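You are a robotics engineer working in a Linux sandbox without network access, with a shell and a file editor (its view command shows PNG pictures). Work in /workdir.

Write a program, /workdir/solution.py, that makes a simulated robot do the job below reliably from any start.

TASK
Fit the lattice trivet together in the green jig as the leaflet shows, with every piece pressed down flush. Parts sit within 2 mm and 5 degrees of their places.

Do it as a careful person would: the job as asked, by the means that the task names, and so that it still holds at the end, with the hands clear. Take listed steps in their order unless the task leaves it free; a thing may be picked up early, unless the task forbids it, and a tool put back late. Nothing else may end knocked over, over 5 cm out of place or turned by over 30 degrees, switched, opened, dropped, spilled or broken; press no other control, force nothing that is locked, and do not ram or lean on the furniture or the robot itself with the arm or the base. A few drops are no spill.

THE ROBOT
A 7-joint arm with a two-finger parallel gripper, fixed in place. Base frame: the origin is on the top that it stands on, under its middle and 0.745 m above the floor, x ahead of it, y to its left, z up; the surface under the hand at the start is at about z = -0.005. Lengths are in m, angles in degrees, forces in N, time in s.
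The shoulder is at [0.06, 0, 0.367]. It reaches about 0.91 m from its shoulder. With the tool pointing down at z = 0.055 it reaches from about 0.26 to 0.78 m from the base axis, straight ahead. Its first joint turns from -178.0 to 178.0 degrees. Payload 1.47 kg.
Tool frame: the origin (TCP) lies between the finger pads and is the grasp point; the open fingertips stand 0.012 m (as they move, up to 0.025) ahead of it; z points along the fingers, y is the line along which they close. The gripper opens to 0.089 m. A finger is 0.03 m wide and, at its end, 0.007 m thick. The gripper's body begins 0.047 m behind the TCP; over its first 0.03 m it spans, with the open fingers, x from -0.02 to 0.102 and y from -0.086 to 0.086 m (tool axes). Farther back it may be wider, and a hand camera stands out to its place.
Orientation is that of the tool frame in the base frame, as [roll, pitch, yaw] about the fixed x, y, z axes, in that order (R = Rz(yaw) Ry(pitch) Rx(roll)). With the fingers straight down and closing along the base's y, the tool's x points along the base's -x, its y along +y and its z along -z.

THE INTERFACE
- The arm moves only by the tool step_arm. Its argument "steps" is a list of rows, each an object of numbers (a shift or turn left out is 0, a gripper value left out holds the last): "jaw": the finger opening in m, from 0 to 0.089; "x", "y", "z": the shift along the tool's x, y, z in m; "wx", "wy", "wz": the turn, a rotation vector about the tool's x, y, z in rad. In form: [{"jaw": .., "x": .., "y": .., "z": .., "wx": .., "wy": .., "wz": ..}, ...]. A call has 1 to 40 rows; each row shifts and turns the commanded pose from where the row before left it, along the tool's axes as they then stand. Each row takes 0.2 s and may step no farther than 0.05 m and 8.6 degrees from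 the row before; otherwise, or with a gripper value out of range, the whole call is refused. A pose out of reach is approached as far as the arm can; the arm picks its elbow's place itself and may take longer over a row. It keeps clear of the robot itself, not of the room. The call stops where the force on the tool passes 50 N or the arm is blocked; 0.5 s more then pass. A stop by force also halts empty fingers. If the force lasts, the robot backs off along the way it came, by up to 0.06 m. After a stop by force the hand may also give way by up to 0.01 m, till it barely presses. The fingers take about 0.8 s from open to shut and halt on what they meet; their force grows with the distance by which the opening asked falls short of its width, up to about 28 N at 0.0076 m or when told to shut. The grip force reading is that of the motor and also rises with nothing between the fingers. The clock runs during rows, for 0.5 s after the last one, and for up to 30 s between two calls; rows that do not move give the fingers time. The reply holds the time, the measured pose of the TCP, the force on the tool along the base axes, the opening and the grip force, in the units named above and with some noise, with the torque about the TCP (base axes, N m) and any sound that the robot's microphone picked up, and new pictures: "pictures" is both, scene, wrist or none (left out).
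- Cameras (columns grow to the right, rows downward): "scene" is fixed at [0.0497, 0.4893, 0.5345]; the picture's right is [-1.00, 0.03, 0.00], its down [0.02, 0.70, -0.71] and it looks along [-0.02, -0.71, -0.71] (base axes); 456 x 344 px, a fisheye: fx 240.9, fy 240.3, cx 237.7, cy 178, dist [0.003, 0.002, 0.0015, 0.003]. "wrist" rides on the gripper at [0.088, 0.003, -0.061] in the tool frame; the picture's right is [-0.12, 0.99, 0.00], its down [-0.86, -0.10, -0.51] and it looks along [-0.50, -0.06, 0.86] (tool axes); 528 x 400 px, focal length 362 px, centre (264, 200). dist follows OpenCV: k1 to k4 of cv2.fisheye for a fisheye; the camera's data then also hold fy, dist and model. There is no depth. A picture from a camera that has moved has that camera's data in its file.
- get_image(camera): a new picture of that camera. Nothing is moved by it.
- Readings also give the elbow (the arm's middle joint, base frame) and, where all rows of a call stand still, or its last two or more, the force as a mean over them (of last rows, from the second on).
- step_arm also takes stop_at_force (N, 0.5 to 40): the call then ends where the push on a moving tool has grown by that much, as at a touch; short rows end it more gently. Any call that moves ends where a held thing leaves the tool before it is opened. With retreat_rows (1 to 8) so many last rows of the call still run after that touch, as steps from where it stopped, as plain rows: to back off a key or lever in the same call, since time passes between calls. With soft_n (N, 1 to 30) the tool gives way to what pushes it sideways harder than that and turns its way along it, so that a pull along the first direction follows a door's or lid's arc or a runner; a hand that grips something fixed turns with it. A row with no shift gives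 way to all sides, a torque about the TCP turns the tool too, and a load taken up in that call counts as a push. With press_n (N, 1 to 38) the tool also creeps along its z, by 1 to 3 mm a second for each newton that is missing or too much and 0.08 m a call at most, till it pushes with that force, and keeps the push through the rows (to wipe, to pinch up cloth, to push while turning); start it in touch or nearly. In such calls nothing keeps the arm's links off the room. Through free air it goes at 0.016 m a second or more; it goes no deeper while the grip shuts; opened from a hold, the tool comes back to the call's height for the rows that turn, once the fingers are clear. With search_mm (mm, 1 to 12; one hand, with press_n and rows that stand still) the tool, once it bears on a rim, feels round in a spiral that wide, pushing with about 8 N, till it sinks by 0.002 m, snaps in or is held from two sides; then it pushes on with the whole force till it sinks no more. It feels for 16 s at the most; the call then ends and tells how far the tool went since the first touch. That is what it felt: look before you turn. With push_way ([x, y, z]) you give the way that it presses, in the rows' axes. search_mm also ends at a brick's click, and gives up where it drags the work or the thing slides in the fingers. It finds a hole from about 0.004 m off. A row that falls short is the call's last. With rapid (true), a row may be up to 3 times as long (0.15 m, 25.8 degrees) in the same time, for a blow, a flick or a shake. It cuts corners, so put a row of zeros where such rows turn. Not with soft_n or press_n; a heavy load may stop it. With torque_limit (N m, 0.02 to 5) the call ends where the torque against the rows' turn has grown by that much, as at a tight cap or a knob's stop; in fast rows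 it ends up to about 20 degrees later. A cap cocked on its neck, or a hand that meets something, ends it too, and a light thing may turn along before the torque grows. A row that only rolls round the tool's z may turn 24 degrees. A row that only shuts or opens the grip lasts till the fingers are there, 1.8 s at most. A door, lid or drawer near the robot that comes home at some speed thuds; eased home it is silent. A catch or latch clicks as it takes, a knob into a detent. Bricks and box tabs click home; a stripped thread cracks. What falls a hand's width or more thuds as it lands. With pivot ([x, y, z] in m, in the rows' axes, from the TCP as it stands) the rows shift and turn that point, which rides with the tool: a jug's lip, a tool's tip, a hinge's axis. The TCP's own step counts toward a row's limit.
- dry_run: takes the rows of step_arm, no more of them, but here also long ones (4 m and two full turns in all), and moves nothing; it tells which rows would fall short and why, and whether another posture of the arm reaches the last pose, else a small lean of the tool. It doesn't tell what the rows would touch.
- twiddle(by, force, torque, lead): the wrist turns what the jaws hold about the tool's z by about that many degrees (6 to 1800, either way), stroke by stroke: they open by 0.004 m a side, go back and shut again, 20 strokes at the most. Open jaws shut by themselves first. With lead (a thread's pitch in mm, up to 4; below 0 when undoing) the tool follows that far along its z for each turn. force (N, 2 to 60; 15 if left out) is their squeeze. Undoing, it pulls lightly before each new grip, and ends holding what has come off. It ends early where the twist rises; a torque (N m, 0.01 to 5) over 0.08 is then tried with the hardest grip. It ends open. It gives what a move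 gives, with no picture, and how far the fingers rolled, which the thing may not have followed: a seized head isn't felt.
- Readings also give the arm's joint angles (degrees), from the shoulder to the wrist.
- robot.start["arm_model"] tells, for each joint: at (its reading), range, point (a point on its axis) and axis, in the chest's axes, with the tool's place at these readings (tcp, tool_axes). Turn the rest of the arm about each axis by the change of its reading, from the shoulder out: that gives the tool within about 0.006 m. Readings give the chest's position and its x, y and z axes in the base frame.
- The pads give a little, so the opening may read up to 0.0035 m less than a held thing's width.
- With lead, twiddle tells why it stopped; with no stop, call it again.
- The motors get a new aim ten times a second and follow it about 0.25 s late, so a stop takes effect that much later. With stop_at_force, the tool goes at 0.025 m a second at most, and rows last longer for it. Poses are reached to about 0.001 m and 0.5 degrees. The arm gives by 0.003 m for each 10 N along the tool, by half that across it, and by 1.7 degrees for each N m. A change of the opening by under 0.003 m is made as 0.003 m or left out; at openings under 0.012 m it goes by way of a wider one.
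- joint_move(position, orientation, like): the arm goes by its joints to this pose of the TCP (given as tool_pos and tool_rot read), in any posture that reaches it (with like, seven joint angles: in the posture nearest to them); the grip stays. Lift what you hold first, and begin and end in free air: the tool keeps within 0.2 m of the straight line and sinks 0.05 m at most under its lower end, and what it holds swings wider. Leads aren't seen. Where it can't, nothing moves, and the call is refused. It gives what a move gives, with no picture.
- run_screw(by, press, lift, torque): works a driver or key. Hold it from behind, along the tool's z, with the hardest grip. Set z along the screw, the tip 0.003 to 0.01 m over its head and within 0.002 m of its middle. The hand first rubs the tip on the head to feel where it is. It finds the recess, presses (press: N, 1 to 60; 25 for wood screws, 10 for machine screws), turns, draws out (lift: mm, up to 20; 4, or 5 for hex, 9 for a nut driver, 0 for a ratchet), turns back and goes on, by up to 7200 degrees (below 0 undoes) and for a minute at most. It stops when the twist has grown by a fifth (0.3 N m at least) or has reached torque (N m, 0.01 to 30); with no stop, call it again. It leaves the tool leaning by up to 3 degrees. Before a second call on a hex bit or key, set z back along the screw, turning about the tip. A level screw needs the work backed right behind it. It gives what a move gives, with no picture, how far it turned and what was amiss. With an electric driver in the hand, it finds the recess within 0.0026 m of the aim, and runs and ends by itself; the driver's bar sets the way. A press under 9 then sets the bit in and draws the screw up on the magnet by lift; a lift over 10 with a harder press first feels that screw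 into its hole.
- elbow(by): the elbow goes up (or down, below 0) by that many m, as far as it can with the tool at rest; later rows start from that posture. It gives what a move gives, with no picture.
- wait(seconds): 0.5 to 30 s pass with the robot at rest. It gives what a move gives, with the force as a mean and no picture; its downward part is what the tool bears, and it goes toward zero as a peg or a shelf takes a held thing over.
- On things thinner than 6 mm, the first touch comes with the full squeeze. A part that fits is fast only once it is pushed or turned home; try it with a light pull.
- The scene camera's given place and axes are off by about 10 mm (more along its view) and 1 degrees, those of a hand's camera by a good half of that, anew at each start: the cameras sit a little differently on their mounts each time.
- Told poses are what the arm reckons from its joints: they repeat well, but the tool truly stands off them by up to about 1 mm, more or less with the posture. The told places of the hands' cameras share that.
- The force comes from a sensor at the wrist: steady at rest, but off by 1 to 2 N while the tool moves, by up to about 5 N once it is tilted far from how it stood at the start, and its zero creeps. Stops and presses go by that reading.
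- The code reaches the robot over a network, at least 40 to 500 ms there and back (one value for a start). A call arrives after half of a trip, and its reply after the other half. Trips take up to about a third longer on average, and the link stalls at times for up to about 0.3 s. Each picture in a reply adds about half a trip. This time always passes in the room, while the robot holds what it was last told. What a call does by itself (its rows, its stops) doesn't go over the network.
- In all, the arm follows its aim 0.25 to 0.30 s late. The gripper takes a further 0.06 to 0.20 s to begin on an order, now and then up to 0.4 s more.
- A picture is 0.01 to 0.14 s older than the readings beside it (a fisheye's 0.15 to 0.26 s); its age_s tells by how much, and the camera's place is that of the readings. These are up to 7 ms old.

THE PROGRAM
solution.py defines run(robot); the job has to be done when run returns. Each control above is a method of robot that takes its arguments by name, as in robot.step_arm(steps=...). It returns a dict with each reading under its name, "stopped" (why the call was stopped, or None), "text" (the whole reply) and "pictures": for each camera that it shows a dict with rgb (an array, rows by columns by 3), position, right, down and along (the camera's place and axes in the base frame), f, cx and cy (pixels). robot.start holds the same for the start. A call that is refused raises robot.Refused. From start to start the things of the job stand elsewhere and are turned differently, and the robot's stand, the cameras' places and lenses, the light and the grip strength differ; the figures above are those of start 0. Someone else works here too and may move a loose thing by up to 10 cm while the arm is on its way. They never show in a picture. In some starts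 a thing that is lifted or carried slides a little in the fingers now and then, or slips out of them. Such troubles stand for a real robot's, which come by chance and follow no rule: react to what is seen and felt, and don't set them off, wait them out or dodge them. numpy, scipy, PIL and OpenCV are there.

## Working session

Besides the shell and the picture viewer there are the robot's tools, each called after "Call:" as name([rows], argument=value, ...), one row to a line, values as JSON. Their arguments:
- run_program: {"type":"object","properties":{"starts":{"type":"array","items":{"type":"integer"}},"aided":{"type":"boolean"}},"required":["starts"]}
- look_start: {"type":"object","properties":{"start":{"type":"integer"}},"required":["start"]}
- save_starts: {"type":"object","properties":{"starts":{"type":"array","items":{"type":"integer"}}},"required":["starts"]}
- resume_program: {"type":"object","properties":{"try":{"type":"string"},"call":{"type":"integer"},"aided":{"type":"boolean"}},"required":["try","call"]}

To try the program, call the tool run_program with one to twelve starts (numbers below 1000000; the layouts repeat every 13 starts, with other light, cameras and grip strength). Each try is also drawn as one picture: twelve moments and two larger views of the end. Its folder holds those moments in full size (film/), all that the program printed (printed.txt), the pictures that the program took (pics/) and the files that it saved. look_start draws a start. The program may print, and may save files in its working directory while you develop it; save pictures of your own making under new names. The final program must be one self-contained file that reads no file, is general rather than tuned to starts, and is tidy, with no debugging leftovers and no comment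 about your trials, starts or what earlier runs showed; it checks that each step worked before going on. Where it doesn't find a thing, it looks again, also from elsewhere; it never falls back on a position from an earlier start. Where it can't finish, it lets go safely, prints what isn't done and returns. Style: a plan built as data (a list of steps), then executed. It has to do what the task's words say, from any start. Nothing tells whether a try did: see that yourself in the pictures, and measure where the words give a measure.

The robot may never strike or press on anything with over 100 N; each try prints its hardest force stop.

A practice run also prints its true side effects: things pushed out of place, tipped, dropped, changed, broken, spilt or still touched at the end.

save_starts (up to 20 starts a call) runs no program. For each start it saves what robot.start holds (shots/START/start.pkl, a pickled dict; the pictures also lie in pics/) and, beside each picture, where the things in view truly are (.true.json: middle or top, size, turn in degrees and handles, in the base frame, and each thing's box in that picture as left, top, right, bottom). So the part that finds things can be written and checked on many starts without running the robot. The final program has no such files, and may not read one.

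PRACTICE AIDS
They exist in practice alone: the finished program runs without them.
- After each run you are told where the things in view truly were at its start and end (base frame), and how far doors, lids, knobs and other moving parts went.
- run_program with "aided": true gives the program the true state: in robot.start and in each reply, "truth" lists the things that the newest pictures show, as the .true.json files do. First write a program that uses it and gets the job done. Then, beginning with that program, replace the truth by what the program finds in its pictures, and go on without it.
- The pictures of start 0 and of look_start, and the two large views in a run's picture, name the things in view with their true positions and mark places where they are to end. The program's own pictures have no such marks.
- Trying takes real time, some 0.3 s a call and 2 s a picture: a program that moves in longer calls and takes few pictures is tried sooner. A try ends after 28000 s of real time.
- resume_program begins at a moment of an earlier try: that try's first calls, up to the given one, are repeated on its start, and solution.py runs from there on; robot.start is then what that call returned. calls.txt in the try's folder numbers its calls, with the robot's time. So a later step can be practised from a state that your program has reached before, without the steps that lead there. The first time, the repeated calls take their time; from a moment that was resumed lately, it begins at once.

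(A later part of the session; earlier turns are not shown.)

```bash
cd /workdir && ls && ls dev && wc -l dev/p*.py && cat dev/p1_geometry.py dev/p3_arm.py
```

```text
data
dev
pics
runs
shots
solution.py
start0
base.py
coarse.py
ed.py
f1.py
geo.py
harness.py
lay.py
lib.py
mk.sh
mkd.sh
mkx.sh
mont.py
o.sh
old
p1_geometry.py
p2_vision.py
p3_arm.py
p4_job.py
r1.py
show.py
st.py
st2.py
t1.py
t2.py
t3.py
t4.py
t5.py
t6.py
t7.py
tv.py
x1.py
x10.py
x11.py
x2.py
x3.py
x4.py
x5.py
x6.py
x7.py
x8.py
x9.py
  105 dev/p1_geometry.py
  324 dev/p2_vision.py
  135 dev/p3_arm.py
  455 dev/p4_job.py
 1019 total
from dataclasses import dataclass
from itertools import product

import cv2
import numpy as np
from numpy.linalg import inv, norm
from scipy.ndimage import gaussian_filter1d
from scipy.optimize import least_squares
from scipy.spatial.transform import Rotation

MM = 0.001

# The kit at size 1; its true size is measured on the jig.
PITCH = 52 * MM                          # between neighbouring strips
THICK, HEIGHT = 6 * MM, 18 * MM          # section of every piece
LENGTH = {"short": 140 * MM, "long": 176 * MM, "diagonal": 64.6 * MM}
SLOT = 3.4 * MM                          # half the width of a slot in the jig
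NOTCH = 4.2 * MM                         # half the mouth of a notch
BEVEL = 0.8 * MM                         # round the top of a diagonal
INNER = (88.4 * MM, 70.4 * MM)           # half sizes of the jig's pale frame ...
OUTER = (98.4 * MM, 80.4 * MM)
PLATE = (114 * MM, 96 * MM)              # ... and of its green plate
PLATE_TOP = 12 * MM                      # over the table
SHOULDER = 4.5 * MM                      # foot of the blocks' chamfer, over the plate
HOLDER_FLOOR = 10 * MM                   # floor of a holder's slot, over the table

# The robot.
SHOULDER_AT = np.array([0.06, 0.0, 0.367])
WRIST = (76 * MM, 247 * MM)              # the wrist centre, beside and behind the TCP ...
SPAN = 0.64                              # ... how far it may be from the shoulder ...
TUCK = 0.22                              # ... and how near to the first axis
GIVE = 0.55 * MM                         # how far the tool lags its aim for each newton
TIP = 24.5 * MM                          # nearly shut fingertips, ahead of the TCP
FINGER = 15 * MM                         # half the width of a finger
WIDE_OPEN = 88 * MM
DOWN = np.diag([1.0, -1.0, -1.0, 1.0])   # fingers down, hand camera toward +x


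# ---------------------------------------------------------------- geometry

def frame(x=0.0, y=0.0, z=0.0, roll=0.0, pitch=0.0, yaw=0.0):
    """A 4 x 4 pose from a place and angles in degrees."""
    pose = np.eye(4)
    pose[:3, :3] = Rotation.from_euler("xyz", [roll, pitch, yaw], degrees=True).as_matrix()
    pose[:3, 3] = x, y, z
    return pose


def angles(pose):
    return Rotation.from_matrix(pose[:3, :3]).as_euler("xyz", degrees=True)


def apply(pose, points):
    return np.asarray(points) @ pose[:3, :3].T + pose[:3, 3]


def scaled(size):
    return np.diag([size, size, size, 1.0])


def wrap(angle, period=360.0):
    return (angle + period / 2) % period - period / 2


def heading(pose):
    return np.degrees(np.arctan2(pose[1, 0], pose[0, 0]))


def bearing(pose):
    """The direction from the arm's first axis to a pose."""
    x, y, _ = pose[:3, 3] - SHOULDER_AT
    return np.degrees(np.arctan2(y, x))


def radius(pose):
    return norm((pose[:3, 3] - SHOULDER_AT)[:2])


def apart(a, b):
    return norm(a[:2, 3] - b[:2, 3])


def outward(pose):
    """The pose, or its half turn, whose x points away from the robot."""
    return pose if abs(wrap(heading(pose) - bearing(pose))) <= 90 else pose @ frame(yaw=180)


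def in_reach(tool):
    x, y, z = apply(inv(tool), SHOULDER_AT)
    stretch = np.hypot(np.hypot(x, y) - WRIST[0], z + WRIST[1])
    return stretch < SPAN and radius(tool @ frame(z=-WRIST[1])) > TUCK


def hidden(eye, points, boxes):
    """Which points one of the boxes, each (pose, half sizes), hides from the eye."""
    result = np.zeros(len(points), bool)
    for pose, half in boxes:
        start = apply(inv(pose), eye)
        ray = apply(inv(pose), points) - start + 1e-12
        a, b = (-np.array(half) - start) / ray, (np.array(half) - start) / ray
        enter, leave = np.minimum(a, b).max(1), np.maximum(a, b).min(1)
        result |= (enter < leave) & (enter < 1) & (leave > 0)
    return result


# ---------------------------------------------------------------- the arm

class Setback(Exception):
    """A step didn't work; the message tells what was seen or felt."""


class Arm:
    """Moves the tool between poses of the base frame and keeps the newest readings."""

    def __init__(self, robot):
        self.robot = robot
        self.read(robot.start)
        self.mount = inv(self.pose) @ told_pose(robot.start["pictures"]["wrist"])
        self.mount_error = np.eye(4)

    def read(self, reply, aim=None):
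        """Takes in a reply; `aim` is the commanded pose where a push keeps the tool off it."""
        self.pose = frame(*reply["tool_pos"], *reply["tool_rot"])
        self.aim = self.pose if aim is None or reply["stopped"] else aim
        self.force = np.array(reply["ft_force"], float)
        self.torque = np.array(reply["torque"], float)
        self.width = reply["width"]
        self.joints = reply["joint angles"]
        self.stopped = reply["stopped"]

    def view(self):
        """A picture, taken once the tool stands still."""
        for _ in range(8):
            before = self.pose
            self.read(self.robot.step_arm(steps=[{}]))
            if norm(apply(self.pose - before, 0.2 * np.eye(3)), axis=1).max() < 0.8 * MM:
                break
        picture = self.robot.get_image(camera="wrist")["pictures"]["wrist"]
        return View(picture, self.width, self.mount, self.mount_error)

    def jaws(self, opening):
        self.read(self.robot.step_arm(steps=[{"jaw": float(opening)}]), self.aim)

    def rows(self, goals, stride):
        """Rows for step_arm that lead through the goals on straight lines."""
        rows, pose = [], self.aim
        for goal in goals:
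            way = goal[:3, 3] - pose[:3, 3]
            turn = Rotation.from_matrix(pose[:3, :3].T @ goal[:3, :3]).as_rotvec()
            count = int(max(norm(way) / stride, norm(turn) / min(0.14, 6 * stride))) + 1
            for done in range(count):
                axes = pose[:3, :3] @ Rotation.from_rotvec(turn * done / count).as_matrix()
                numbers = np.r_[axes.T @ way, turn] / count
                rows.append(dict(zip(("x", "y", "z", "wx", "wy", "wz"), numbers.tolist())))
            pose = goal
        return rows

    def move(self, *goals, stride=40 * MM, jaw=None, **options):
        """Goes through the goals and comes to rest; True unless the arm was stopped."""
        rows = self.rows(goals, stride) + [{}] * 3
        if jaw is not None:
            rows[0]["jaw"] = float(jaw)
        for first in range(0, len(rows), 40):
            self.read(self.robot.step_arm(steps=rows[first:first + 40], **options))
            if self.stopped:
                return False
        return True

    def go(self, *goals, **options):
        """A move that has to arrive."""
        if not self.move(*goals, **options):
            raise Setback(f"the arm stopped: {self.stopped}")
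        if norm((self.pose - goals[-1])[:3, 3]) > 8 * MM:
            raise Setback("the arm fell short of its goal")

    def way(self, goal):
        """Poses that lead up, across and down to the goal, keeping the camera off the robot's side."""
        low, high = sorted((self.pose[2, 3], goal[2, 3]))
        level = min(high, low + 50 * MM)
        way = [frame(z=max(0.0, level - pose[2, 3])) @ pose for pose in (self.pose, goal)]
        swing = [wrap(heading(pose) - bearing(pose)) for pose in way]
        if abs(swing[0] - swing[1]) > 100:
            middle = frame(*(way[0] + way[1])[:3, 3] / 2)
            way.insert(1, middle @ frame(yaw=bearing(middle) + np.mean(swing)) @ DOWN)
        return way + [goal]

    def travel(self, goal, **options):
        self.go(*self.way(goal), **options)

    def can_travel(self, goal):
        rows = self.rows(self.way(goal), 50 * MM)[:40]
        return in_reach(goal) and "would fall short" not in self.robot.dry_run(steps=rows)

    def look(self, target, distance, swing=0, lean=10, roll=0):
        """A view of the target from a distance; the tool leans otherwise where it has to."""
        for more in sorted(range(-40, 60, 5), key=abs):
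            tool = frame(yaw=bearing(target) + swing, roll=roll) @ frame(pitch=-lean - more) @ DOWN
            camera = tool @ self.mount @ self.mount_error
            tool[:3, 3] = target[:3, 3] - apply(camera, [0, -0.1 * distance, distance])
            if self.can_travel(tool):
                break
        self.travel(tool, jaw=WIDE_OPEN)
        return self.view()

    def unwind(self):
        """Rises, and brings the last joint to mid-range and the elbow up."""
        self.move(frame(z=max(0.0, 0.33 - self.pose[2, 3])) @ self.pose)
        self.read(self.robot.step_arm(steps=[{"wz": float(np.radians(-self.joints[6]) / 10)}] * 10))
        self.read(self.robot.elbow(by=0.2))

    def press(self, force):
        """Creeps along the fingers till they push with `force`, giving way sideways."""
        for stage in np.linspace(min(force, 7), force, int(force / 12) + 1):
            self.read(self.robot.step_arm(steps=[{}] * 6, press_n=float(stage), soft_n=2))

    def shove(self, force):
        """Creeps along the tool's y till it pushes with `force`."""
        self.read(self.robot.step_arm(steps=[{}] * 24, press_n=force, push_way=[0, 1, 0]))

    def lower(self, goal, force, home=np.inf):
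        """Sinks toward the goal and past it till it pushes with `force`: the height then left.

        The aim gives way to sideways forces. Higher than `home` it taps a few times more,
        so that a chamfer can lead it in."""
        free, give, taps = self.force, np.zeros(3), 0
        height = self.aim[2, 3] - goal[2, 3]
        while True:
            push, left = self.force - free, self.pose[2, 3] - goal[2, 3]
            taps += push[2] > force
            if left < -4 * MM or taps > 3 or push[2] > force and left < home:
                return left
            if push[2] > 1.5 or taps:
                give += np.clip(0.2 * push, -1, 1) * MM
            height += 1.5 * MM if push[2] > force else -1.5 * MM
            aim = frame(give[0], give[1], height) @ goal
            self.read(self.robot.step_arm(steps=self.rows([aim], 5 * MM)), aim)
            if self.stopped or self.pose[2, 3] - aim[2, 3] > 30 * MM:
                raise Setback(f"the arm didn't sink: {self.stopped}")
```

```bash
cd /workdir && cat dev/p4_job.py
```

```text
# ---------------------------------------------------------------- the plan

@dataclass(eq=False)
class Step:
    """One piece: where its top belongs in the jig at size 1, and where along it to press."""
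    name: str
    kind: str
    seat: np.ndarray
    presses: tuple = (0.0,)


def make_plan():
    """The leaflet's order: short strips, long strips across them, then a diamond of diagonals."""
    plan = [Step(f"short strip {n}", "short", frame(k * PITCH, 0, HEIGHT, yaw=90))
            for n, k in enumerate((-1, 0, 1), 1)]
    plan += [Step(f"long strip {n}", "long", frame(0, k * PITCH, HEIGHT), (PITCH / 2, -PITCH / 2))
             for n, k in enumerate((0, -1, 1), 1)]
    plan += [Step(f"diagonal {n}", "diagonal", frame(a * PITCH / 2, b * PITCH / 2, HEIGHT, yaw=-45 * a * b))
             for n, (a, b) in enumerate(product((1, -1), (-1, 1)), 1)]
    return plan


@dataclass
class Handling:
    grips: tuple    # (place along the piece, most lean in degrees), the best first
    depth: float    # of the fingertips under its top
    rim: float      # how far over its seat it meets the rim of its place
    home: float     # how far over its seat it is surely in
    push: float     # the force that feels it in
    hop: float      # how far it is lifted between two tries


HANDLING = {
    "short": Handling(((0.0, 20), (-PITCH / 2, 36)), 9.5 * MM, 6 * MM, 2.8 * MM, 4.5, 8 * MM),
    "long": Handling(((PITCH / 2, 16), (-PITCH / 2, 26), (-1.46 * PITCH, 36)), 10 * MM, HEIGHT, 6 * MM, 7, 4 * MM),
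    "diagonal": Handling(((0.0, 24),), 8 * MM, HEIGHT, 9 * MM, 4.5, 8 * MM),
}
# Shifts along and across a piece, in mm, that are tried in turn while it lands on the rim.
FEELS = [(0, 0)] + sorted(product(np.arange(-2, 3) * 1.2, (-1, 0, 1)), key=lambda s: np.hypot(s[0], 1.8 * s[1]))
# The lean and roll of the tool for three views that together tell heights.
SURVEY = ((36, -22), (0, 0), (36, 22))
BENCH = 42 * MM     # how far from the plate a fallen piece is laid down
ATTEMPTS = 8


# ---------------------------------------------------------------- the job

class Job:
    def __init__(self, robot):
        self.arm = Arm(robot)
        self.jig, self.size = None, 1.0
        self.done = []
        self.last_seen, self.colour = {}, {}
        self.holder_drawn = False
        self.before = None

    # Finding the jig.

    def find_jig(self):
        arm = self.arm
        ahead = bearing(arm.pose)
        arm.unwind()
        for turn in (0, -40, 40, 80, -80, -120, 120):
            now = bearing(arm.pose)
            ways = np.linspace(now, np.clip(ahead + turn, -160, 160), 6)[1:]
            arm.move(*[frame(SHOULDER_AT[0], yaw=way) @ frame(0.38, 0, 0.4, pitch=-45) @ DOWN for way in ways])
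            score, jig, _ = spot_jig(arm.view())
            if score > 0.6 and self.measure_jig(jig):
                return
        raise Setback("the green jig wasn't found")

    def measure_jig(self, jig):
        """Measures the jig and the camera's mount from several sides; True if the views agree."""
        arm = self.arm
        views = [arm.look(jig, 0.45, lean=20)]
        score, jig, size = spot_jig(views[0])
        if score < 0.6:
            return False
        error = np.eye(4)
        for distance, swing, lean in ((0.27, -25, 15), (0.26, -80, 0), (0.17, 0, 0), (0.22, 90, 0)):
            jig, size, error, _ = calibrate(views, jig, size, error)
            views.append(arm.look(jig, distance, swing, lean))
        jig, size, error, support = calibrate(views, jig, size, error)
        if support < 0.9:
            return False
        jig = frame(z=self.press_on(outward(jig), 8, 12 * MM)) @ jig
        jig, self.size, arm.mount_error, support = calibrate(views, jig, size, error, 0.02 * MM)
        self.jig = jig if apply(inv(jig), SHOULDER_AT)[1] > 0 else jig @ frame(yaw=180)
        return support > 0.9

    def seat(self, step):
        return outward(self.jig @ scaled(self.size) @ step.seat @ scaled(1 / self.size))

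    def box(self, kind, pose):
        """The room that a piece takes, just short of its top."""
        half = np.array([LENGTH[kind] + 2 * MM, THICK + 2 * MM, HEIGHT - 3 * MM]) * self.size / 2
        return pose @ frame(z=-HEIGHT * self.size / 2), half

    # Finding pieces.

    def measure(self, view, kind, pose, spread, reaches=(3, 2, 1), boxes=()):
        """A piece's pose, refined within `spread` (x, y, z in mm, pitch, yaw), and the fit."""
        def moved(v):
            return pose @ frame(*v[:3] * MM, 0, *v[3:])

        fit = fit_outlines([(view, kind)], lambda v: [inv(view.camera) @ moved(v) @ scaled(self.size)],
                           spread, reaches, boxes)
        return moved(fit.values), fit

    def sightings(self, view, kind, around, half):
        """Rough poses of pieces of a kind that stand in a holder."""
        level = self.jig[2, 3] + (HOLDER_FLOOR + HEIGHT - PLATE_TOP) * self.size
        around = frame(*around[:2, 3], level)
        found = spot_pieces(view, kind, self.size, around, half)
        rivals = spot_pieces(view, "long", self.size, around, half) if kind == "short" else []
        return [outward(pose) for score, pose in found if self.beside_jig(pose)
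                and not any(other > score and apart(pose, at) < 30 * MM for other, at in rivals)]

    def beside_jig(self, pose):
        """Whether a place is neither on the jig nor behind it, where the leaflet's drawings are."""
        x, y, _ = apply(inv(self.jig), pose[:3, 3])
        return (abs(x) > PLATE[0] or y > PLATE[1]) and y > -0.2

    def upright(self, view, kind, pose):
        """The exact pose of an upright piece that a view shows near `pose`, if there is one."""
        pose, fit = self.measure(view, kind, pose, (3, 2, 0.3, 0, 2), (5, 3, 2, 1))
        if fit.count < 0.45 * len(OUTLINE[kind][0]) or fit.support < 0.7 or fit.ends < 0.45:
            return None
        spine = apply(pose, np.outer(np.linspace(-0.4, 0.4, 21), [LENGTH[kind], 0, 0]))
        self.colour[kind] = np.log(np.median(view.colours(view.project(spine)[None])[0], 0) + 8)
        return pose

    def leads(self, kind):
        """Places worth a close look: where the kind was last seen, then what wider views show."""
        if kind in self.last_seen:
            yield self.last_seen[kind]
        for way in (20, 160, 90, -30, -150):
            place = self.jig @ frame(yaw=way) @ frame(x=0.22)
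            yield from self.sightings(self.arm.look(place, 0.45, lean=20), kind, place, 0.36)[:3]

    def find(self, kind):
        """The loose pieces of a kind that stand together, the nearest to the robot first."""
        for place in self.leads(kind):
            view = self.arm.look(place, 0.26)
            pieces = [self.upright(view, kind, pose) for pose in self.sightings(view, kind, place, 0.22)]
            pieces = [pose for pose in pieces if pose is not None]
            if pieces:
                self.last_seen[kind] = frame(*np.mean(pieces, 0)[:3, 3])
                return sorted(pieces, key=radius)
        raise Setback("no such piece was found")

    # Handling a piece.

    def grip(self, piece, grips, depth):
        """The tool's pose, in a piece's frame, for the first of the grips that is in reach."""
        for along, most in grips:
            for lean in sorted(range(-most, most + 1, 2), key=abs):
                tips = FINGER * np.sin(np.radians(abs(lean))) - depth * self.size
                grip = frame(along * self.size, 0, tips, pitch=-lean) @ DOWN @ frame(z=-TIP)
                if in_reach(piece @ grip):
                    return grip
        raise Setback("the piece is out of reach")

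    def holding(self, width=THICK):
        return abs(self.arm.width - width * self.size) < 3 * MM

    def grasp(self, kind, piece):
        """Shuts the fingers on an upright piece: its pose in the tool's frame."""
        arm = self.arm
        grip = self.grip(piece, HANDLING[kind].grips, HANDLING[kind].depth)
        arm.travel(frame(z=45 * MM) @ piece @ grip, jaw=28 * MM)
        piece, fit = self.measure(arm.view(), kind, piece, (3, 2, 0.3, 0, 2))
        if fit.support < 0.5 or fit.ends < 0.3:
            raise Setback("the piece isn't where it was seen")
        arm.go(frame(z=16 * MM) @ piece @ grip)
        arm.go(piece @ grip, stride=4 * MM, stop_at_force=6)
        arm.jaws(0)
        if not self.holding():
            raise Setback(f"the fingers shut to {arm.width / MM:.1f} mm")
        hold = inv(arm.pose) @ piece
        return frame(hold[0, 3], 0, hold[2, 3], 180, angles(hold)[1], 0)

    def let_go(self):
        """Eases off, opens the fingers a little and lifts them clear."""
        arm = self.arm
        arm.move(arm.pose)
        arm.jaws(np.clip(arm.width + 5.5 * MM, 11 * MM, WIDE_OPEN))
        arm.move(frame(z=45 * MM) @ arm.pose, stride=10 * MM)

    def draw_holder(self, strips):
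        """Draws the long strips' holder a little nearer, by its nearest strip."""
        self.grasp("long", strips[0])
        self.holder_drawn = True
        middle = self.last_seen["long"]
        turn = np.clip(wrap(bearing(middle) - heading(strips[0])) / 4, -16, 16)
        self.last_seen["long"] = frame(*self.jig[:3, 1] * 32 * MM) @ middle
        self.arm.move(self.last_seen["long"] @ frame(yaw=turn) @ inv(middle) @ self.arm.pose,
                      stride=3 * MM, stop_at_force=10)
        self.let_go()

    def take_new(self, kind):
        """Grasps the next piece in its holder, having noted how things look before it moves."""
        pieces = self.find(kind)
        easy = frame(-PITCH / 2, pitch=-16) @ DOWN @ frame(z=-TIP)
        if kind == "long" and not self.holder_drawn and not in_reach(pieces[-1] @ easy):
            self.draw_holder(pieces)
            pieces = self.find(kind)
        bench = self.bench(0, 0)
        area = frame(*(0.45 * pieces[0] + 0.35 * self.jig + 0.2 * bench)[:2, 3], bench[2, 3])
        views = self.survey(area)
        hold = self.grasp(kind, pieces[0])
        self.before = area, views
        return hold

    def sight_seat(self, view, step, held):
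        """The seat as the jig and the strips in it show it from just above."""
        seat = self.seat(step)
        things = [("jig", self.jig)] + [(s.kind, self.seat(s)) for s in self.done]
        boxes = [self.box(kind, pose) for kind, pose in things[1:] + [(step.kind, held)]]

        def moved(v):
            return seat @ frame(*v[:3] * MM, yaw=v[3])

        def poses(v):
            return [inv(view.camera) @ moved(v) @ inv(seat) @ pose @ scaled(self.size) for _, pose in things]

        fit = fit_outlines([(view, kind) for kind, _ in things], poses, (1, 1, 0.5, 0.3), (1.9, 1), boxes)
        return moved(fit.values)

    def insert(self, step, hold):
        """Carries the held piece over its seat and feels it in."""
        arm, how = self.arm, HANDLING[step.kind]
        over = frame(z=28 * MM) @ self.seat(step) @ inv(hold)
        arm.go(frame(z=12 * MM) @ arm.pose, stride=4 * MM)
        arm.travel(over, stride=25 * MM)
        view = arm.view()
        if not self.holding():
            raise Setback("the piece slipped out of the fingers")
        held, _ = self.measure(view, "held " + step.kind, view.tool @ hold, (0, 0.3, 0, 0, 0.2), (2, 1))
        hold, seat = inv(view.tool) @ held, self.sight_seat(view, step, held)
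        arm.go(frame(z=how.rim * self.size + 5 * MM) @ seat @ inv(hold), stride=8 * MM)

        def feel(along, across, home):
            goal = seat @ frame(along * MM, across * MM) @ inv(hold)
            arm.go(frame(z=arm.pose[2, 3] - goal[2, 3] - 1.2 * MM) @ goal)
            return arm.lower(goal, how.push, home)

        slid = 0.0
        for tries, shift in enumerate(FEELS):
            if feel(*shift, how.home + slid) < how.home + slid:
                return
            arm.go(frame(z=how.hop + MM) @ arm.pose, stride=4 * MM)
            if step.kind == "short" and not tries:
                # The slot is shallow, so a touch on its rim must tell how far the strip has slid.
                slid = max(0.0, feel(0, 10, np.inf) - how.rim * self.size)
                arm.go(frame(z=5 * MM) @ arm.pose)
        self.set_down(hold, self.bench(BENCH, HEIGHT))
        raise Setback("the piece didn't go into its place")

    def press_on(self, spot, force, room=7 * MM):
        """Presses a spot with the shut fingertips: how far over the spot they come to rest."""
        arm = self.arm
        goal = spot @ frame(z=TIP) @ DOWN
        if arm.width > 2 * MM:
            arm.jaws(0)
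        arm.travel(frame(z=room) @ goal)
        arm.press(force)
        height = arm.pose[2, 3] - goal[2, 3]
        arm.move(frame(z=room + force * GIVE) @ arm.pose)
        return height

    def press_home(self, step):
        """Presses a piece down and makes sure by touch that it is flush."""
        for along in step.presses:
            spot = self.seat(step) @ frame(x=along * self.size)
            height = self.press_on(spot, 20)
            if height > MM:
                height = self.press_on(spot, 36)
            if not -2.5 * MM < height < 1.5 * MM:
                raise Setback(f"its top is {height / MM:+.1f} mm off flush")

    def seated(self, view, step):
        boxes = [self.box(s.kind, self.seat(s)) for s in self.done if s is not step]
        seat = self.seat(step)
        piece, fit = self.measure(view, step.kind, seat, (2, 1, 0.5, 0.5, 1), (2, 1), boxes)
        return fit.support > (0.45 if step.kind == "diagonal" else 0.72) and apart(piece, seat) < 2.5 * MM

    # Getting back a piece that has fallen.

    def bench(self, gap, height):
        """A place over the bare table, before the side of the jig's plate that faces the robot."""
        return self.jig @ frame(0, (PLATE[1] + gap) * self.size, (height - PLATE_TOP) * self.size)

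    def survey(self, area):
        return [self.arm.look(area, 0.5, 0, lean, roll) for lean, roll in SURVEY]

    def find_stray(self, kind):
        area, views = self.before
        return spot_stray(list(zip(views, self.survey(area))), self.colour[kind], LENGTH[kind] * self.size, area)

    def reach_down(self, piece, along, opening):
        """Sinks the fingertips past the axis of a piece, or onto what is in the way: the height left."""
        arm = self.arm
        spot = frame(*apply(piece, [along, 0, 0]), yaw=heading(piece))
        goal = spot @ self.grip(spot, ((0.0, 36),), 0)
        arm.travel(frame(z=self.jig[2, 3] + 40 * MM - spot[2, 3]) @ goal, jaw=opening)
        arm.move(frame(z=MM) @ goal, stride=2.5 * MM, stop_at_force=4)
        left = arm.lower(goal, 2)
        arm.move(frame(z=0.5 * MM) @ arm.pose)
        return left

    def pinch(self, piece, along=0.0, opening=28 * MM):
        """Lifts a piece, on whatever face it lies: its middle in the tool's frame, if it came along."""
        arm = self.arm
        if self.reach_down(piece, along, opening) < 5 * MM:
            arm.jaws(0)
        hold = inv(arm.pose) @ piece
        arm.move(frame(z=20 * MM) @ arm.pose, stride=4 * MM, stop_at_force=8)
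        return hold if self.holding() or self.holding(HEIGHT) else None

    def draw_clear(self, piece):
        """Draws a piece, under the shut fingertips, away from what an open finger lands on."""
        arm = self.arm
        self.reach_down(piece, 0.0, 28 * MM)
        free = arm.torque
        arm.lower(frame(z=-2 * MM) @ arm.pose, 5)
        away = -np.sign((arm.torque - free) @ piece[:3, 0]) * piece[:3, 1]
        arm.go(frame(z=20 * MM) @ arm.pose)
        self.reach_down(piece, 0.0, 0)
        arm.lower(frame(z=-2 * MM) @ arm.pose, 2)
        arm.move(frame(*away * 36 * MM) @ arm.aim, stride=3 * MM, stop_at_force=8)

    def set_down(self, hold, place):
        """Carries the held piece over a place on the table and lets it go there."""
        arm = self.arm
        if hold is None:
            raise Setback("the fingers didn't get hold of the piece")
        goal = place @ inv(hold)
        level = max(arm.pose[2, 3], goal[2, 3] + 44 * MM)
        arm.go(frame(z=level - arm.pose[2, 3]) @ arm.pose, stride=8 * MM)
        arm.travel(frame(z=10 * MM) @ goal, stride=20 * MM)
        arm.lower(frame(z=-2 * MM) @ goal, 2)
        self.let_go()

    def turn_notches(self, kind):
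        """Lays a flat strip so that its lower edge is toward the plate; a half turn takes two grips."""
        flat = self.bench(BENCH, THICK / 2)
        side = notched_side(self.arm.look(flat, 0.24, lean=20), kind, self.size, self.bench(BENCH, THICK))
        if side is None:
            raise Setback("the piece isn't seen where it was laid")
        if (side > 0) != (kind == "short"):
            turned = self.bench(72 * MM, THICK / 2) @ frame(yaw=30)
            self.set_down(self.pinch(flat), turned @ frame(yaw=180))
            self.set_down(self.pinch(turned), flat)

    def roll_up(self):
        """Pushes a flat strip against the plate's side and rolls it up on edge with the fingertips."""
        arm = self.arm
        width, turns = HEIGHT * self.size, np.radians(np.arange(0, 89, 4))
        inward = (width - 1.4 * MM) * (1 - np.cos(turns)) - (THICK - 1.6 * MM) * np.sin(turns)
        upward = (width - 2.4 * MM) * np.sin(turns)
        tips = self.bench(BENCH + 26 * MM, 0) @ frame(z=TIP) @ DOWN
        arm.travel(frame(z=30 * MM) @ tips, jaw=0)
        arm.go(frame(z=4 * MM) @ tips, stride=6 * MM)
        tips = frame(z=arm.lower(tips, 2) + 0.8 * MM) @ tips
        arm.go(frame(z=3 * MM) @ tips)
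        arm.go(tips)
        arm.shove(5.5)
        arm.move(*[arm.pose @ frame(0, y, -z) for y, z in zip(inward, upward)], stop_at_force=15)
        arm.move(frame(z=30 * MM) @ arm.pose, stride=3 * MM)

    def lean_up(self):
        """Takes a flat diagonal by its ends, turns it nearly upright and leans it on the plate's side."""
        arm = self.arm
        length = LENGTH["diagonal"]
        self.reach_down(self.bench(BENCH - 6 * MM, 0) @ frame(yaw=-90), 0.0, length * self.size + 14 * MM)
        arm.lower(frame(z=-6 * MM) @ arm.pose, 2)
        arm.move(frame(z=3.5 * MM) @ arm.pose)
        arm.jaws(0)
        hold = inv(arm.pose) @ self.bench(BENCH, THICK / 2) if self.holding(length) else None
        self.set_down(hold, self.bench(THICK, HEIGHT / 2) @ frame(roll=-68))

    def stand_up(self, kind):
        """Puts the piece that lies flat before the plate on edge, and lifts it by its faces."""
        if kind != "diagonal":
            self.turn_notches(kind)
        for put_on_edge in [self.lean_up] if kind == "diagonal" else [self.roll_up] * 3:
            put_on_edge()
            hold = self.pinch(self.bench(THICK / 2, 13 * MM), opening=18 * MM)
            if self.holding():
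                return hold @ frame(z=-4 * MM)
        raise Setback("the piece couldn't be stood on edge")

    def take_stray(self, kind, stray):
        """Brings a fallen piece to the bare table, stands it up there and grasps it anew."""
        arm = self.arm
        for share in (0, -0.25, 0.25, -0.43, 0.43):
            hold = self.pinch(stray, share * LENGTH[kind])
            if hold is not None:
                break
        else:
            self.draw_clear(stray)
            raise Setback("the fingers found no hold where the piece lay")
        if self.holding(HEIGHT):
            self.set_down(hold, self.bench(BENCH, THICK / 2))
            hold = self.stand_up(kind)
            if kind == "diagonal":
                # The grip by its ends has centred it, and it would hardly stand by itself.
                return hold @ frame(z=HEIGHT * self.size / 2)
        self.set_down(hold, self.bench(BENCH, HEIGHT / 2))
        top = self.bench(BENCH, HEIGHT)
        view = arm.look(top, 0.24)
        for along in (0, -7, 7, -14, 14, -21, 21):
            piece = self.upright(view, kind, outward(top @ frame(along * MM)))
            if piece is not None:
                return self.grasp(kind, piece)
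        raise Setback("the piece isn't seen standing on the table")

    # A whole step.

    def fit_piece(self, step):
        stray = self.find_stray(step.kind) if self.before else None
        self.insert(step, self.take_new(step.kind) if stray is None else self.take_stray(step.kind, stray))
        self.let_go()
        if not self.seated(self.arm.view(), step):
            raise Setback("it isn't seen in its place")

    def carry_out(self, step):
        self.before = None
        for _ in range(ATTEMPTS):
            try:
                if not (self.before and self.seated(self.arm.look(self.seat(step), 0.2, lean=20), step)):
                    self.fit_piece(step)
                self.press_home(step)
            except Setback as setback:
                print(f"{step.name}: {setback}")
                self.let_go()
            else:
                self.done.append(step)
                return
        raise Setback(f"{step.name} couldn't be fitted")


def run(robot):
    plan = make_plan()
    job = Job(robot)
    try:
        job.find_jig()
        for step in plan:
            job.carry_out(step)
        job.arm.look(job.jig, 0.26)
        print("The trivet is fitted together and pressed flush.")
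    except (Setback, robot.Refused) as setback:
        job.let_go()
        print(f"Stopped: {setback}. Not done: {', '.join(s.name for s in plan if s not in job.done)}.")
```

```bash
cd /workdir && cat dev/p2_vision.py
```

```text
# ---------------------------------------------------------------- pictures

def told_pose(picture):
    pose = np.eye(4)
    pose[:3] = np.transpose([picture[key] for key in ("right", "down", "along", "position")])
    return pose


class View:
    """A picture of the hand camera, with the camera's and the tool's pose."""

    def __init__(self, picture, width, mount, mount_error):
        self.rgb = picture["rgb"].astype(np.float32)
        self.focal = picture["f"]
        self.middle = np.array([picture["cx"], picture["cy"]]) - 0.5
        self.told = told_pose(picture)
        self.camera = self.told @ mount_error
        self.tool = self.told @ inv(mount)
        self.fingers = [(self.tool @ frame(y=side * (width / 2 + 11 * MM), z=TIP - 38 * MM),
                         (FINGER + 2 * MM, 12.5 * MM, 40 * MM)) for side in (-1, 1)]

    def pixels(self, seen):
        """The pixels of points given in the camera's frame."""
        return self.middle + self.focal * seen[..., :2] / np.maximum(seen[..., 2:], 1e-4)

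    def project(self, points):
        return self.pixels(apply(inv(self.camera), points))

    def shows(self, pixels, border=4):
        return ((pixels > border) & (pixels < 2 * self.middle - border)).all(-1)

    def colours(self, pixels):
        """The colours at a two-dimensional array of pixels."""
        return cv2.remap(self.rgb, pixels.astype(np.float32), None, cv2.INTER_LINEAR,
                         borderMode=cv2.BORDER_REPLICATE)


class Plan:
    """A view redrawn as a map of a level plane round `centre`, in log colours."""

    def __init__(self, view, centre, half, cell):
        steps = np.arange(-half, half, cell)
        x, y = np.meshgrid(steps, steps)
        self.cell = cell
        self.points = np.stack([x, y, 0 * x], -1) + centre[:3, 3]
        pixels = view.project(self.points)
        behind = hidden(view.camera[:3, 3], self.points.reshape(-1, 3), view.fingers)
        self.valid = view.shows(pixels, 0) & ~behind.reshape(x.shape)
        self.log = np.log(cv2.GaussianBlur(view.colours(pixels), (0, 0), 0.7) + 8)

    def stencil(self, half, yaw):
        """The distances along and across a turned template, for each of its cells."""
        steps = np.arange(-int(half / self.cell), int(half / self.cell) + 1) * self.cell
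        u, v = np.meshgrid(steps, steps)
        c, s = np.cos(np.radians(yaw)), np.sin(np.radians(yaw))
        return abs(u * c + v * s), abs(v * c - u * s)

    def ridges(self, image, width):
        """How far things narrower than `width` rise over their surroundings."""
        disc = cv2.getStructuringElement(cv2.MORPH_ELLIPSE, (int(width / self.cell) | 1,) * 2)
        return cv2.morphologyEx(image, cv2.MORPH_TOPHAT, disc)


def spot_jig(view):
    """The best match for the green plate with its pale frame: (score, pose, size)."""
    plan = Plan(view, frame(*view.camera[:2, 3], PLATE_TOP), 0.56, 4 * MM)
    green = plan.log[..., 1] - plan.log[..., 0]
    green[~plan.valid] = np.median(green[plan.valid])
    best = (-1.0, None, None)
    for size, yaw in product((0.88, 0.94, 1.0, 1.06, 1.12), range(0, 180, 5)):
        x, y = plan.stencil(0.17 * size, yaw)
        field_, ring, plate, window = [(x < a * size) & (y < b * size) for a, b in (
            (PITCH + SLOT,) * 2, OUTER, PLATE, np.add(PLATE, 12 * MM))]
        window = window.astype(np.float32) / window.sum()
        pattern = field_ | plate & ~ring
        share = (pattern * window).sum()
        spread = cv2.filter2D(green ** 2, -1, window) - cv2.filter2D(green, -1, window) ** 2
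        score = cv2.filter2D(green, -1, (pattern - share) * window)
        score /= np.sqrt((spread + 1e-3) * share * (1 - share))
        at = np.unravel_index(score.argmax(), score.shape)
        if score[at] > best[0]:
            best = (score[at], frame(*plan.points[at], yaw=yaw) @ frame(z=-SHOULDER), size)
    return best


# Weights of the log colours in which a piece stands out: strips are dark red, diagonals pale.
DARK_RED, PALE = np.float32([7.0, -9.4, 1.4]), np.float32([0.0, 2.0, 0.0])
STANDS_OUT = {"short": DARK_RED, "long": DARK_RED, "diagonal": PALE}


def spot_pieces(view, kind, size, around, half):
    """Rough poses of bars like a `kind` of piece whose tops are level with `around`."""
    sunk = 0 if kind == "diagonal" else HEIGHT / 3
    plan = Plan(view, frame(z=-sunk) @ around, half, 1.5 * MM)
    bars = np.clip(plan.ridges(plan.log @ STANDS_OUT[kind], 28 * MM) - 0.4, 0, 1)
    bars = cv2.GaussianBlur(bars * plan.valid, (0, 0), 0.8)
    end = LENGTH[kind] * size / 2
    yaws, scores = np.arange(0, 180, 2), []
    for yaw in yaws:
        x, y = plan.stencil(end + 22 * MM, yaw)
        body, line = x < end, np.exp(-(y / (3.5 * MM)) ** 2)
        tips = line * (abs(x - end) < 14 * MM)
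        parts = ((body * line, 0.6), (body * tips, 0.6), (~body * tips, -0.6),
                 (body & (abs(y - 16 * MM) < 3 * MM), -1.0))
        scores.append(cv2.filter2D(bars, -1, sum(w * part / part.sum() for part, w in parts)))
    turn, score = np.argmax(scores, 0), np.max(scores, 0)
    found = []
    while len(found) < 10 and score.max() > 0.62:
        at = np.unravel_index(score.argmax(), score.shape)
        pose = frame(*plan.points[at], yaw=yaws[turn[at]]) @ frame(z=sunk)
        found.append((score[at], pose))
        local = abs(apply(inv(pose), plan.points))
        score[(local[..., 0] < end) & (local[..., 1] < 15 * MM)] = 0
    return found


def notched_side(view, kind, size, face):
    """Toward which side, +1 or -1 in y, the notches of a strip open that lies flat near `face`."""
    length, width = round(LENGTH[kind] / MM), round(HEIGHT / MM)
    x, y = np.meshgrid(np.arange(length + 30) - length / 2 - 14.5, np.arange(width + 16) - width / 2 - 7.5)
    points = apply(face @ scaled(size * MM), np.stack([x, y, 0 * x], -1))
    red = np.log(view.colours(view.project(points)) + 8) @ DARK_RED
    x, y = x[4:-4, 11:-11], y[4:-4, 11:-11]
    body = (abs(x) < length / 2) & (abs(y) < width / 2)
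    notches = abs(wrap(x * MM, PITCH)) < THICK / 2
    scores = {side: cv2.matchTemplate(red, np.float32(body & ~(notches & (side * y > 0))),
                                      cv2.TM_CCOEFF_NORMED).max() for side in (-1, 1)}
    side = max(scores, key=scores.get)
    return side if scores[side] > 0.6 else None


def arrivals(before, after, colour, level):
    """A map of the pixels of `after` where something of a colour has come to since `before`."""
    rows, columns = np.indices(after.rgb.shape[:2])
    rays = np.dstack([(np.dstack([columns, rows]) - after.middle) / after.focal, 0 * rows + 1])
    rays, eye = rays @ after.camera[:3, :3].T, after.camera[:3, 3]
    pixels = before.project(eye + rays * (level - eye[2]) / rays[..., 2:])
    old, new = [np.log(cv2.GaussianBlur(rgb, (0, 0), 1.0) + 8) for rgb in (before.colours(pixels), after.rgb)]
    change = np.clip(100 * (new - old) + 128, 0, 255).astype(np.uint8)
    change = norm(change - cv2.medianBlur(change, 61).astype(np.float32), axis=2) / 100
    shade = (new - colour).mean(2)
    tint = norm(new - colour - shade[..., None], axis=2)
    alike = np.exp(-(tint / 0.2) ** 2 - (shade / 0.9) ** 4)
    found = np.float32(np.clip(change / 0.04 - 1, 0, 1) * alike * before.shows(pixels, 0))
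    return cv2.morphologyEx(found, cv2.MORPH_OPEN, np.ones((3, 3)))


def spot_stray(pairs, colour, length, table):
    """The middle and axis of a piece that lies somewhere new in pairs of views (before, after)."""
    steps, heights = np.arange(-0.3, 0.3, 2 * MM), np.arange(0, 46 * MM, 2 * MM)
    points = np.stack(np.meshgrid(steps, steps, heights), -1) + table[:3, 3]
    room = np.zeros(points.shape[:3])
    for before, after in pairs:
        found = cv2.GaussianBlur(arrivals(before, after, colour, table[2, 3] + HEIGHT), (0, 0), 3.5)
        pixels = np.float32(after.project(points)).reshape(len(steps), -1, 2)
        room += cv2.remap(found, pixels, None, cv2.INTER_LINEAR).reshape(room.shape) / len(pairs)
    best = room.max(2)
    count, labels = cv2.connectedComponents(np.uint8(best > max(0.15, 0.6 * best.max())))
    if count < 2:
        return None
    blob = labels == 1 + np.bincount(labels.ravel(), best.ravel())[1:].argmax()
    ridge, weights = points[blob, room.argmax(2)[blob]], best[blob] ** 4
    middle = np.average(ridge, 0, weights)
    way = np.linalg.eigh(np.cov(ridge[:, :2].T, aweights=weights))[1][:, 1]
    along = (ridge - middle)[:, :2] @ way
    if np.ptp(along) < 0.4 * length:
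        return None
    slope = np.polyfit(along, ridge[:, 2], 1, w=np.sqrt(weights))[0]
    return outward(frame(*middle, 0, -np.degrees(np.arctan(slope)), np.degrees(np.arctan2(way[1], way[0]))))


# ---------------------------------------------------------------- fitting outlines to edges

def outline(edges, z, spacing):
    """Points and outward normals along edges (from, to), mirrored into all four quadrants.

    The solid lies to the left of each edge."""
    points, normals = [], []
    for (a, b), flip in product(np.array(edges, float), product((1, -1), repeat=2)):
        count = max(2, round(norm(b - a) / spacing))
        way = (b - a) / norm(b - a)
        for share in np.arange(1, count + 1) / (count + 1):
            points.append([*(a + share * (b - a)) * flip, z])
            normals.append([way[1] * flip[0], -way[0] * flip[1], 0.0])
    return np.array(points), np.array(normals)


def jig_outline():
    """Where the jig's pale wood borders on its green plate."""
    edges, near, far = [], PITCH - SLOT, PITCH + SLOT
    for order in (1, -1):
        (a, b), (c, d) = INNER[::order], OUTER[::order]
        side = [((c, 0), (c, d)), ((far, near), (far, SLOT)), ((far, b), (far, far)),
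                ((far, SLOT), (a, SLOT)), ((a, near), (far, near)), ((a, far), (a, near))]
        edges += [(p[::order], q[::order])[::order] for p, q in side]
    return outline(edges, SHOULDER, 3.5 * MM)


def piece_outline(kind, notched):
    """The rim of a piece's top face; a piece's frame lies in the middle of that face."""
    end, side = LENGTH[kind] / 2, THICK / 2
    if kind == "diagonal":
        tip = [((end - a, a), (end - b, b)) for a, b in ((0, side / 2), (side / 2, side))]
        return outline(tip + [((end - side, side), (0, side))], -BEVEL, 2 * MM)
    spans = [(NOTCH, PITCH - NOTCH), (PITCH + NOTCH, end)] if notched else [(0, end)]
    edges = []
    for a, b in spans:
        edges += [((b, -side / 3), (b, side)), ((b, side), (a, side))]
        edges += [((a, side), (a, -side / 3))] if a else []
    return outline(edges, 0, 3 * MM)


OUTLINE = {"jig": jig_outline(),
           **{kind: piece_outline(kind, kind == "short") for kind in LENGTH},
           **{"held " + kind: piece_outline(kind, False) for kind in LENGTH}}


@dataclass
class Marks:
    """The edge found in a picture near each visible point of an outline."""
    points: np.ndarray
    outward: np.ndarray
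    pixels: np.ndarray
    across: np.ndarray
    found: np.ndarray

    def errors(self, view, seen):
        """The distance in pixels from each point, posed in the camera's frame, to its edge."""
        miss = ((view.pixels(apply(seen, self.points)) - self.pixels) * self.across).sum(1)
        return np.where(self.found, miss, 9.0)


def find_edges(view, kind, seen, reach, boxes):
    """Looks for an outline's edges up to `reach` from where the pose `seen` puts them."""
    points, outward = OUTLINE[kind]
    if kind.startswith("held"):
        # In free air the silhouette is clearest: the foot of every face that shows.
        shown = ((inv(seen)[:3, 3] - points) * outward).sum(1, keepdims=True) > 0
        points = np.where(shown, points * [1, 1, -1] - [0, 0, HEIGHT], points)
    at = view.pixels(apply(seen, points))
    keep = view.shows(at) & ~hidden(view.camera[:3, 3], apply(view.camera @ seen, points),
                                    view.fingers + list(boxes))
    if kind == "jig":
        # Only where the foot of the chamfer is itself the border to the green.
        ray = points - inv(seen)[:3, 3]
        slope = (ray * outward).sum(1) / -ray[:, 2]
        keep &= (slope < 0.9) & (slope > (-0.08 if reach < 2 * MM else -1.0))
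    points, outward, at = points[keep], outward[keep], at[keep]
    if not keep.any():
        return Marks(points, outward, at, at, keep[keep])
    along = view.pixels(apply(seen, points + MM * np.cross(outward, [0, 0, 1]))) - at
    along /= norm(along, axis=1, keepdims=True)
    across = along[:, ::-1] * [1, -1]
    span = ((view.pixels(apply(seen, points + reach * outward)) - at) * across).sum(1, keepdims=True)
    across, span = across * np.sign(span), np.clip(abs(span), 1.5, 40)
    steps = np.arange(-span.max() - 4, span.max() + 4, 0.5)
    line = at[:, None] + steps[:, None] * across[:, None]
    profile = np.mean([view.colours(line + k * along[:, None]) for k in (-1, 0, 1)], 0)
    rise = gaussian_filter1d(profile, 1.4, axis=1, order=1)
    level = gaussian_filter1d(profile, 3, axis=1).mean(2) + 15
    strength = -rise[..., 0] if kind == "jig" else norm(rise, axis=2)
    peaks = (strength >= np.roll(strength, 1, 1)) & (strength > np.roll(strength, -1, 1))
    peaks = strength * (peaks & (abs(steps) < span) & (strength > 0.035 * level))
    # The innermost clear edge is the top's; side faces and shadows lie beyond it.
    clear = {"short": 0.25, "long": 0.25, "diagonal": 0.6}.get(kind, 1.0)
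    best = (peaks >= clear * peaks.max(1, keepdims=True)).argmax(1)
    a, b, c = [strength[np.arange(len(at)), best + k] for k in (-1, 0, 1)]
    shift = steps[best] + 0.25 * (a - c) / np.minimum(a - 2 * b + c, -1e-6)
    return Marks(points, outward, at + shift[:, None] * across, across, peaks.any(1))


@dataclass
class Fit:
    values: np.ndarray      # the fitted numbers
    doubt: np.ndarray       # their standard deviations
    support: float          # the share of the visible outline that lies on edges
    ends: float             # the same for the edges that run across the thing's length
    count: int              # how many points of the outline were visible


def fit_outlines(sights, poses, spread, reaches, boxes=()):
    """Fits numbers, expected within `spread` of zero, so that outlines lie on edges.

    `sights` lists (view, kind), and poses(numbers) gives the pose of each in its camera's frame."""
    spread = np.array(spread, float)
    x = np.zeros(len(spread))
    for reach in reaches:
        marks = [find_edges(view, kind, seen, reach * MM, boxes)
                 for (view, kind), seen in zip(sights, poses(x * spread))]
        soft = max(0.35, 0.4 * reach)

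        def errors(x):
            return np.concatenate([m.errors(view, seen)
                                   for m, (view, _), seen in zip(marks, sights, poses(x * spread))])

        def cost(x):
            miss = errors(x) / soft
            return np.r_[np.sign(miss) * np.sqrt(np.log1p(miss ** 2)), x]

        result = least_squares(cost, x, max_nfev=12)
        x = result.x
    good = abs(errors(x)) < 1.0
    crosswise = np.concatenate([abs(m.outward[:, 0]) > 0.5 for m in marks])
    doubt = np.sqrt(np.diag(inv(result.jac.T @ result.jac))) * spread
    return Fit(x * spread, doubt, good.sum() / max(len(good), 1),
               good[crosswise].sum() / max(crosswise.sum(), 1), len(good))


def calibrate(views, jig, size, mount_error, height_doubt=10 * MM):
    """Refines the jig's pose and size and the error of the camera's told place, all together."""
    def unpack(v):
        return jig @ frame(*v[:3], yaw=v[3]), size + v[4], mount_error @ frame(*v[5:11])

    def poses(v):
        pose, grown, error = unpack(v)
        return [inv(view.told @ error @ frame(*slack)) @ pose @ scaled(grown)
                for view, slack in zip(views, v[11:].reshape(-1, 6))]

    spread = [10 * MM, 10 * MM, height_doubt, 3, 0.05] + [6 * MM] * 3 + [0.6] * 3
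    spread += ([0.25 * MM] * 3 + [0.04] * 3) * len(views)
    fit = fit_outlines([(view, "jig") for view in views], poses, spread, (16, 10, 6, 3, 1.9, 1))
    return (*unpack(fit.values), fit.support)
```

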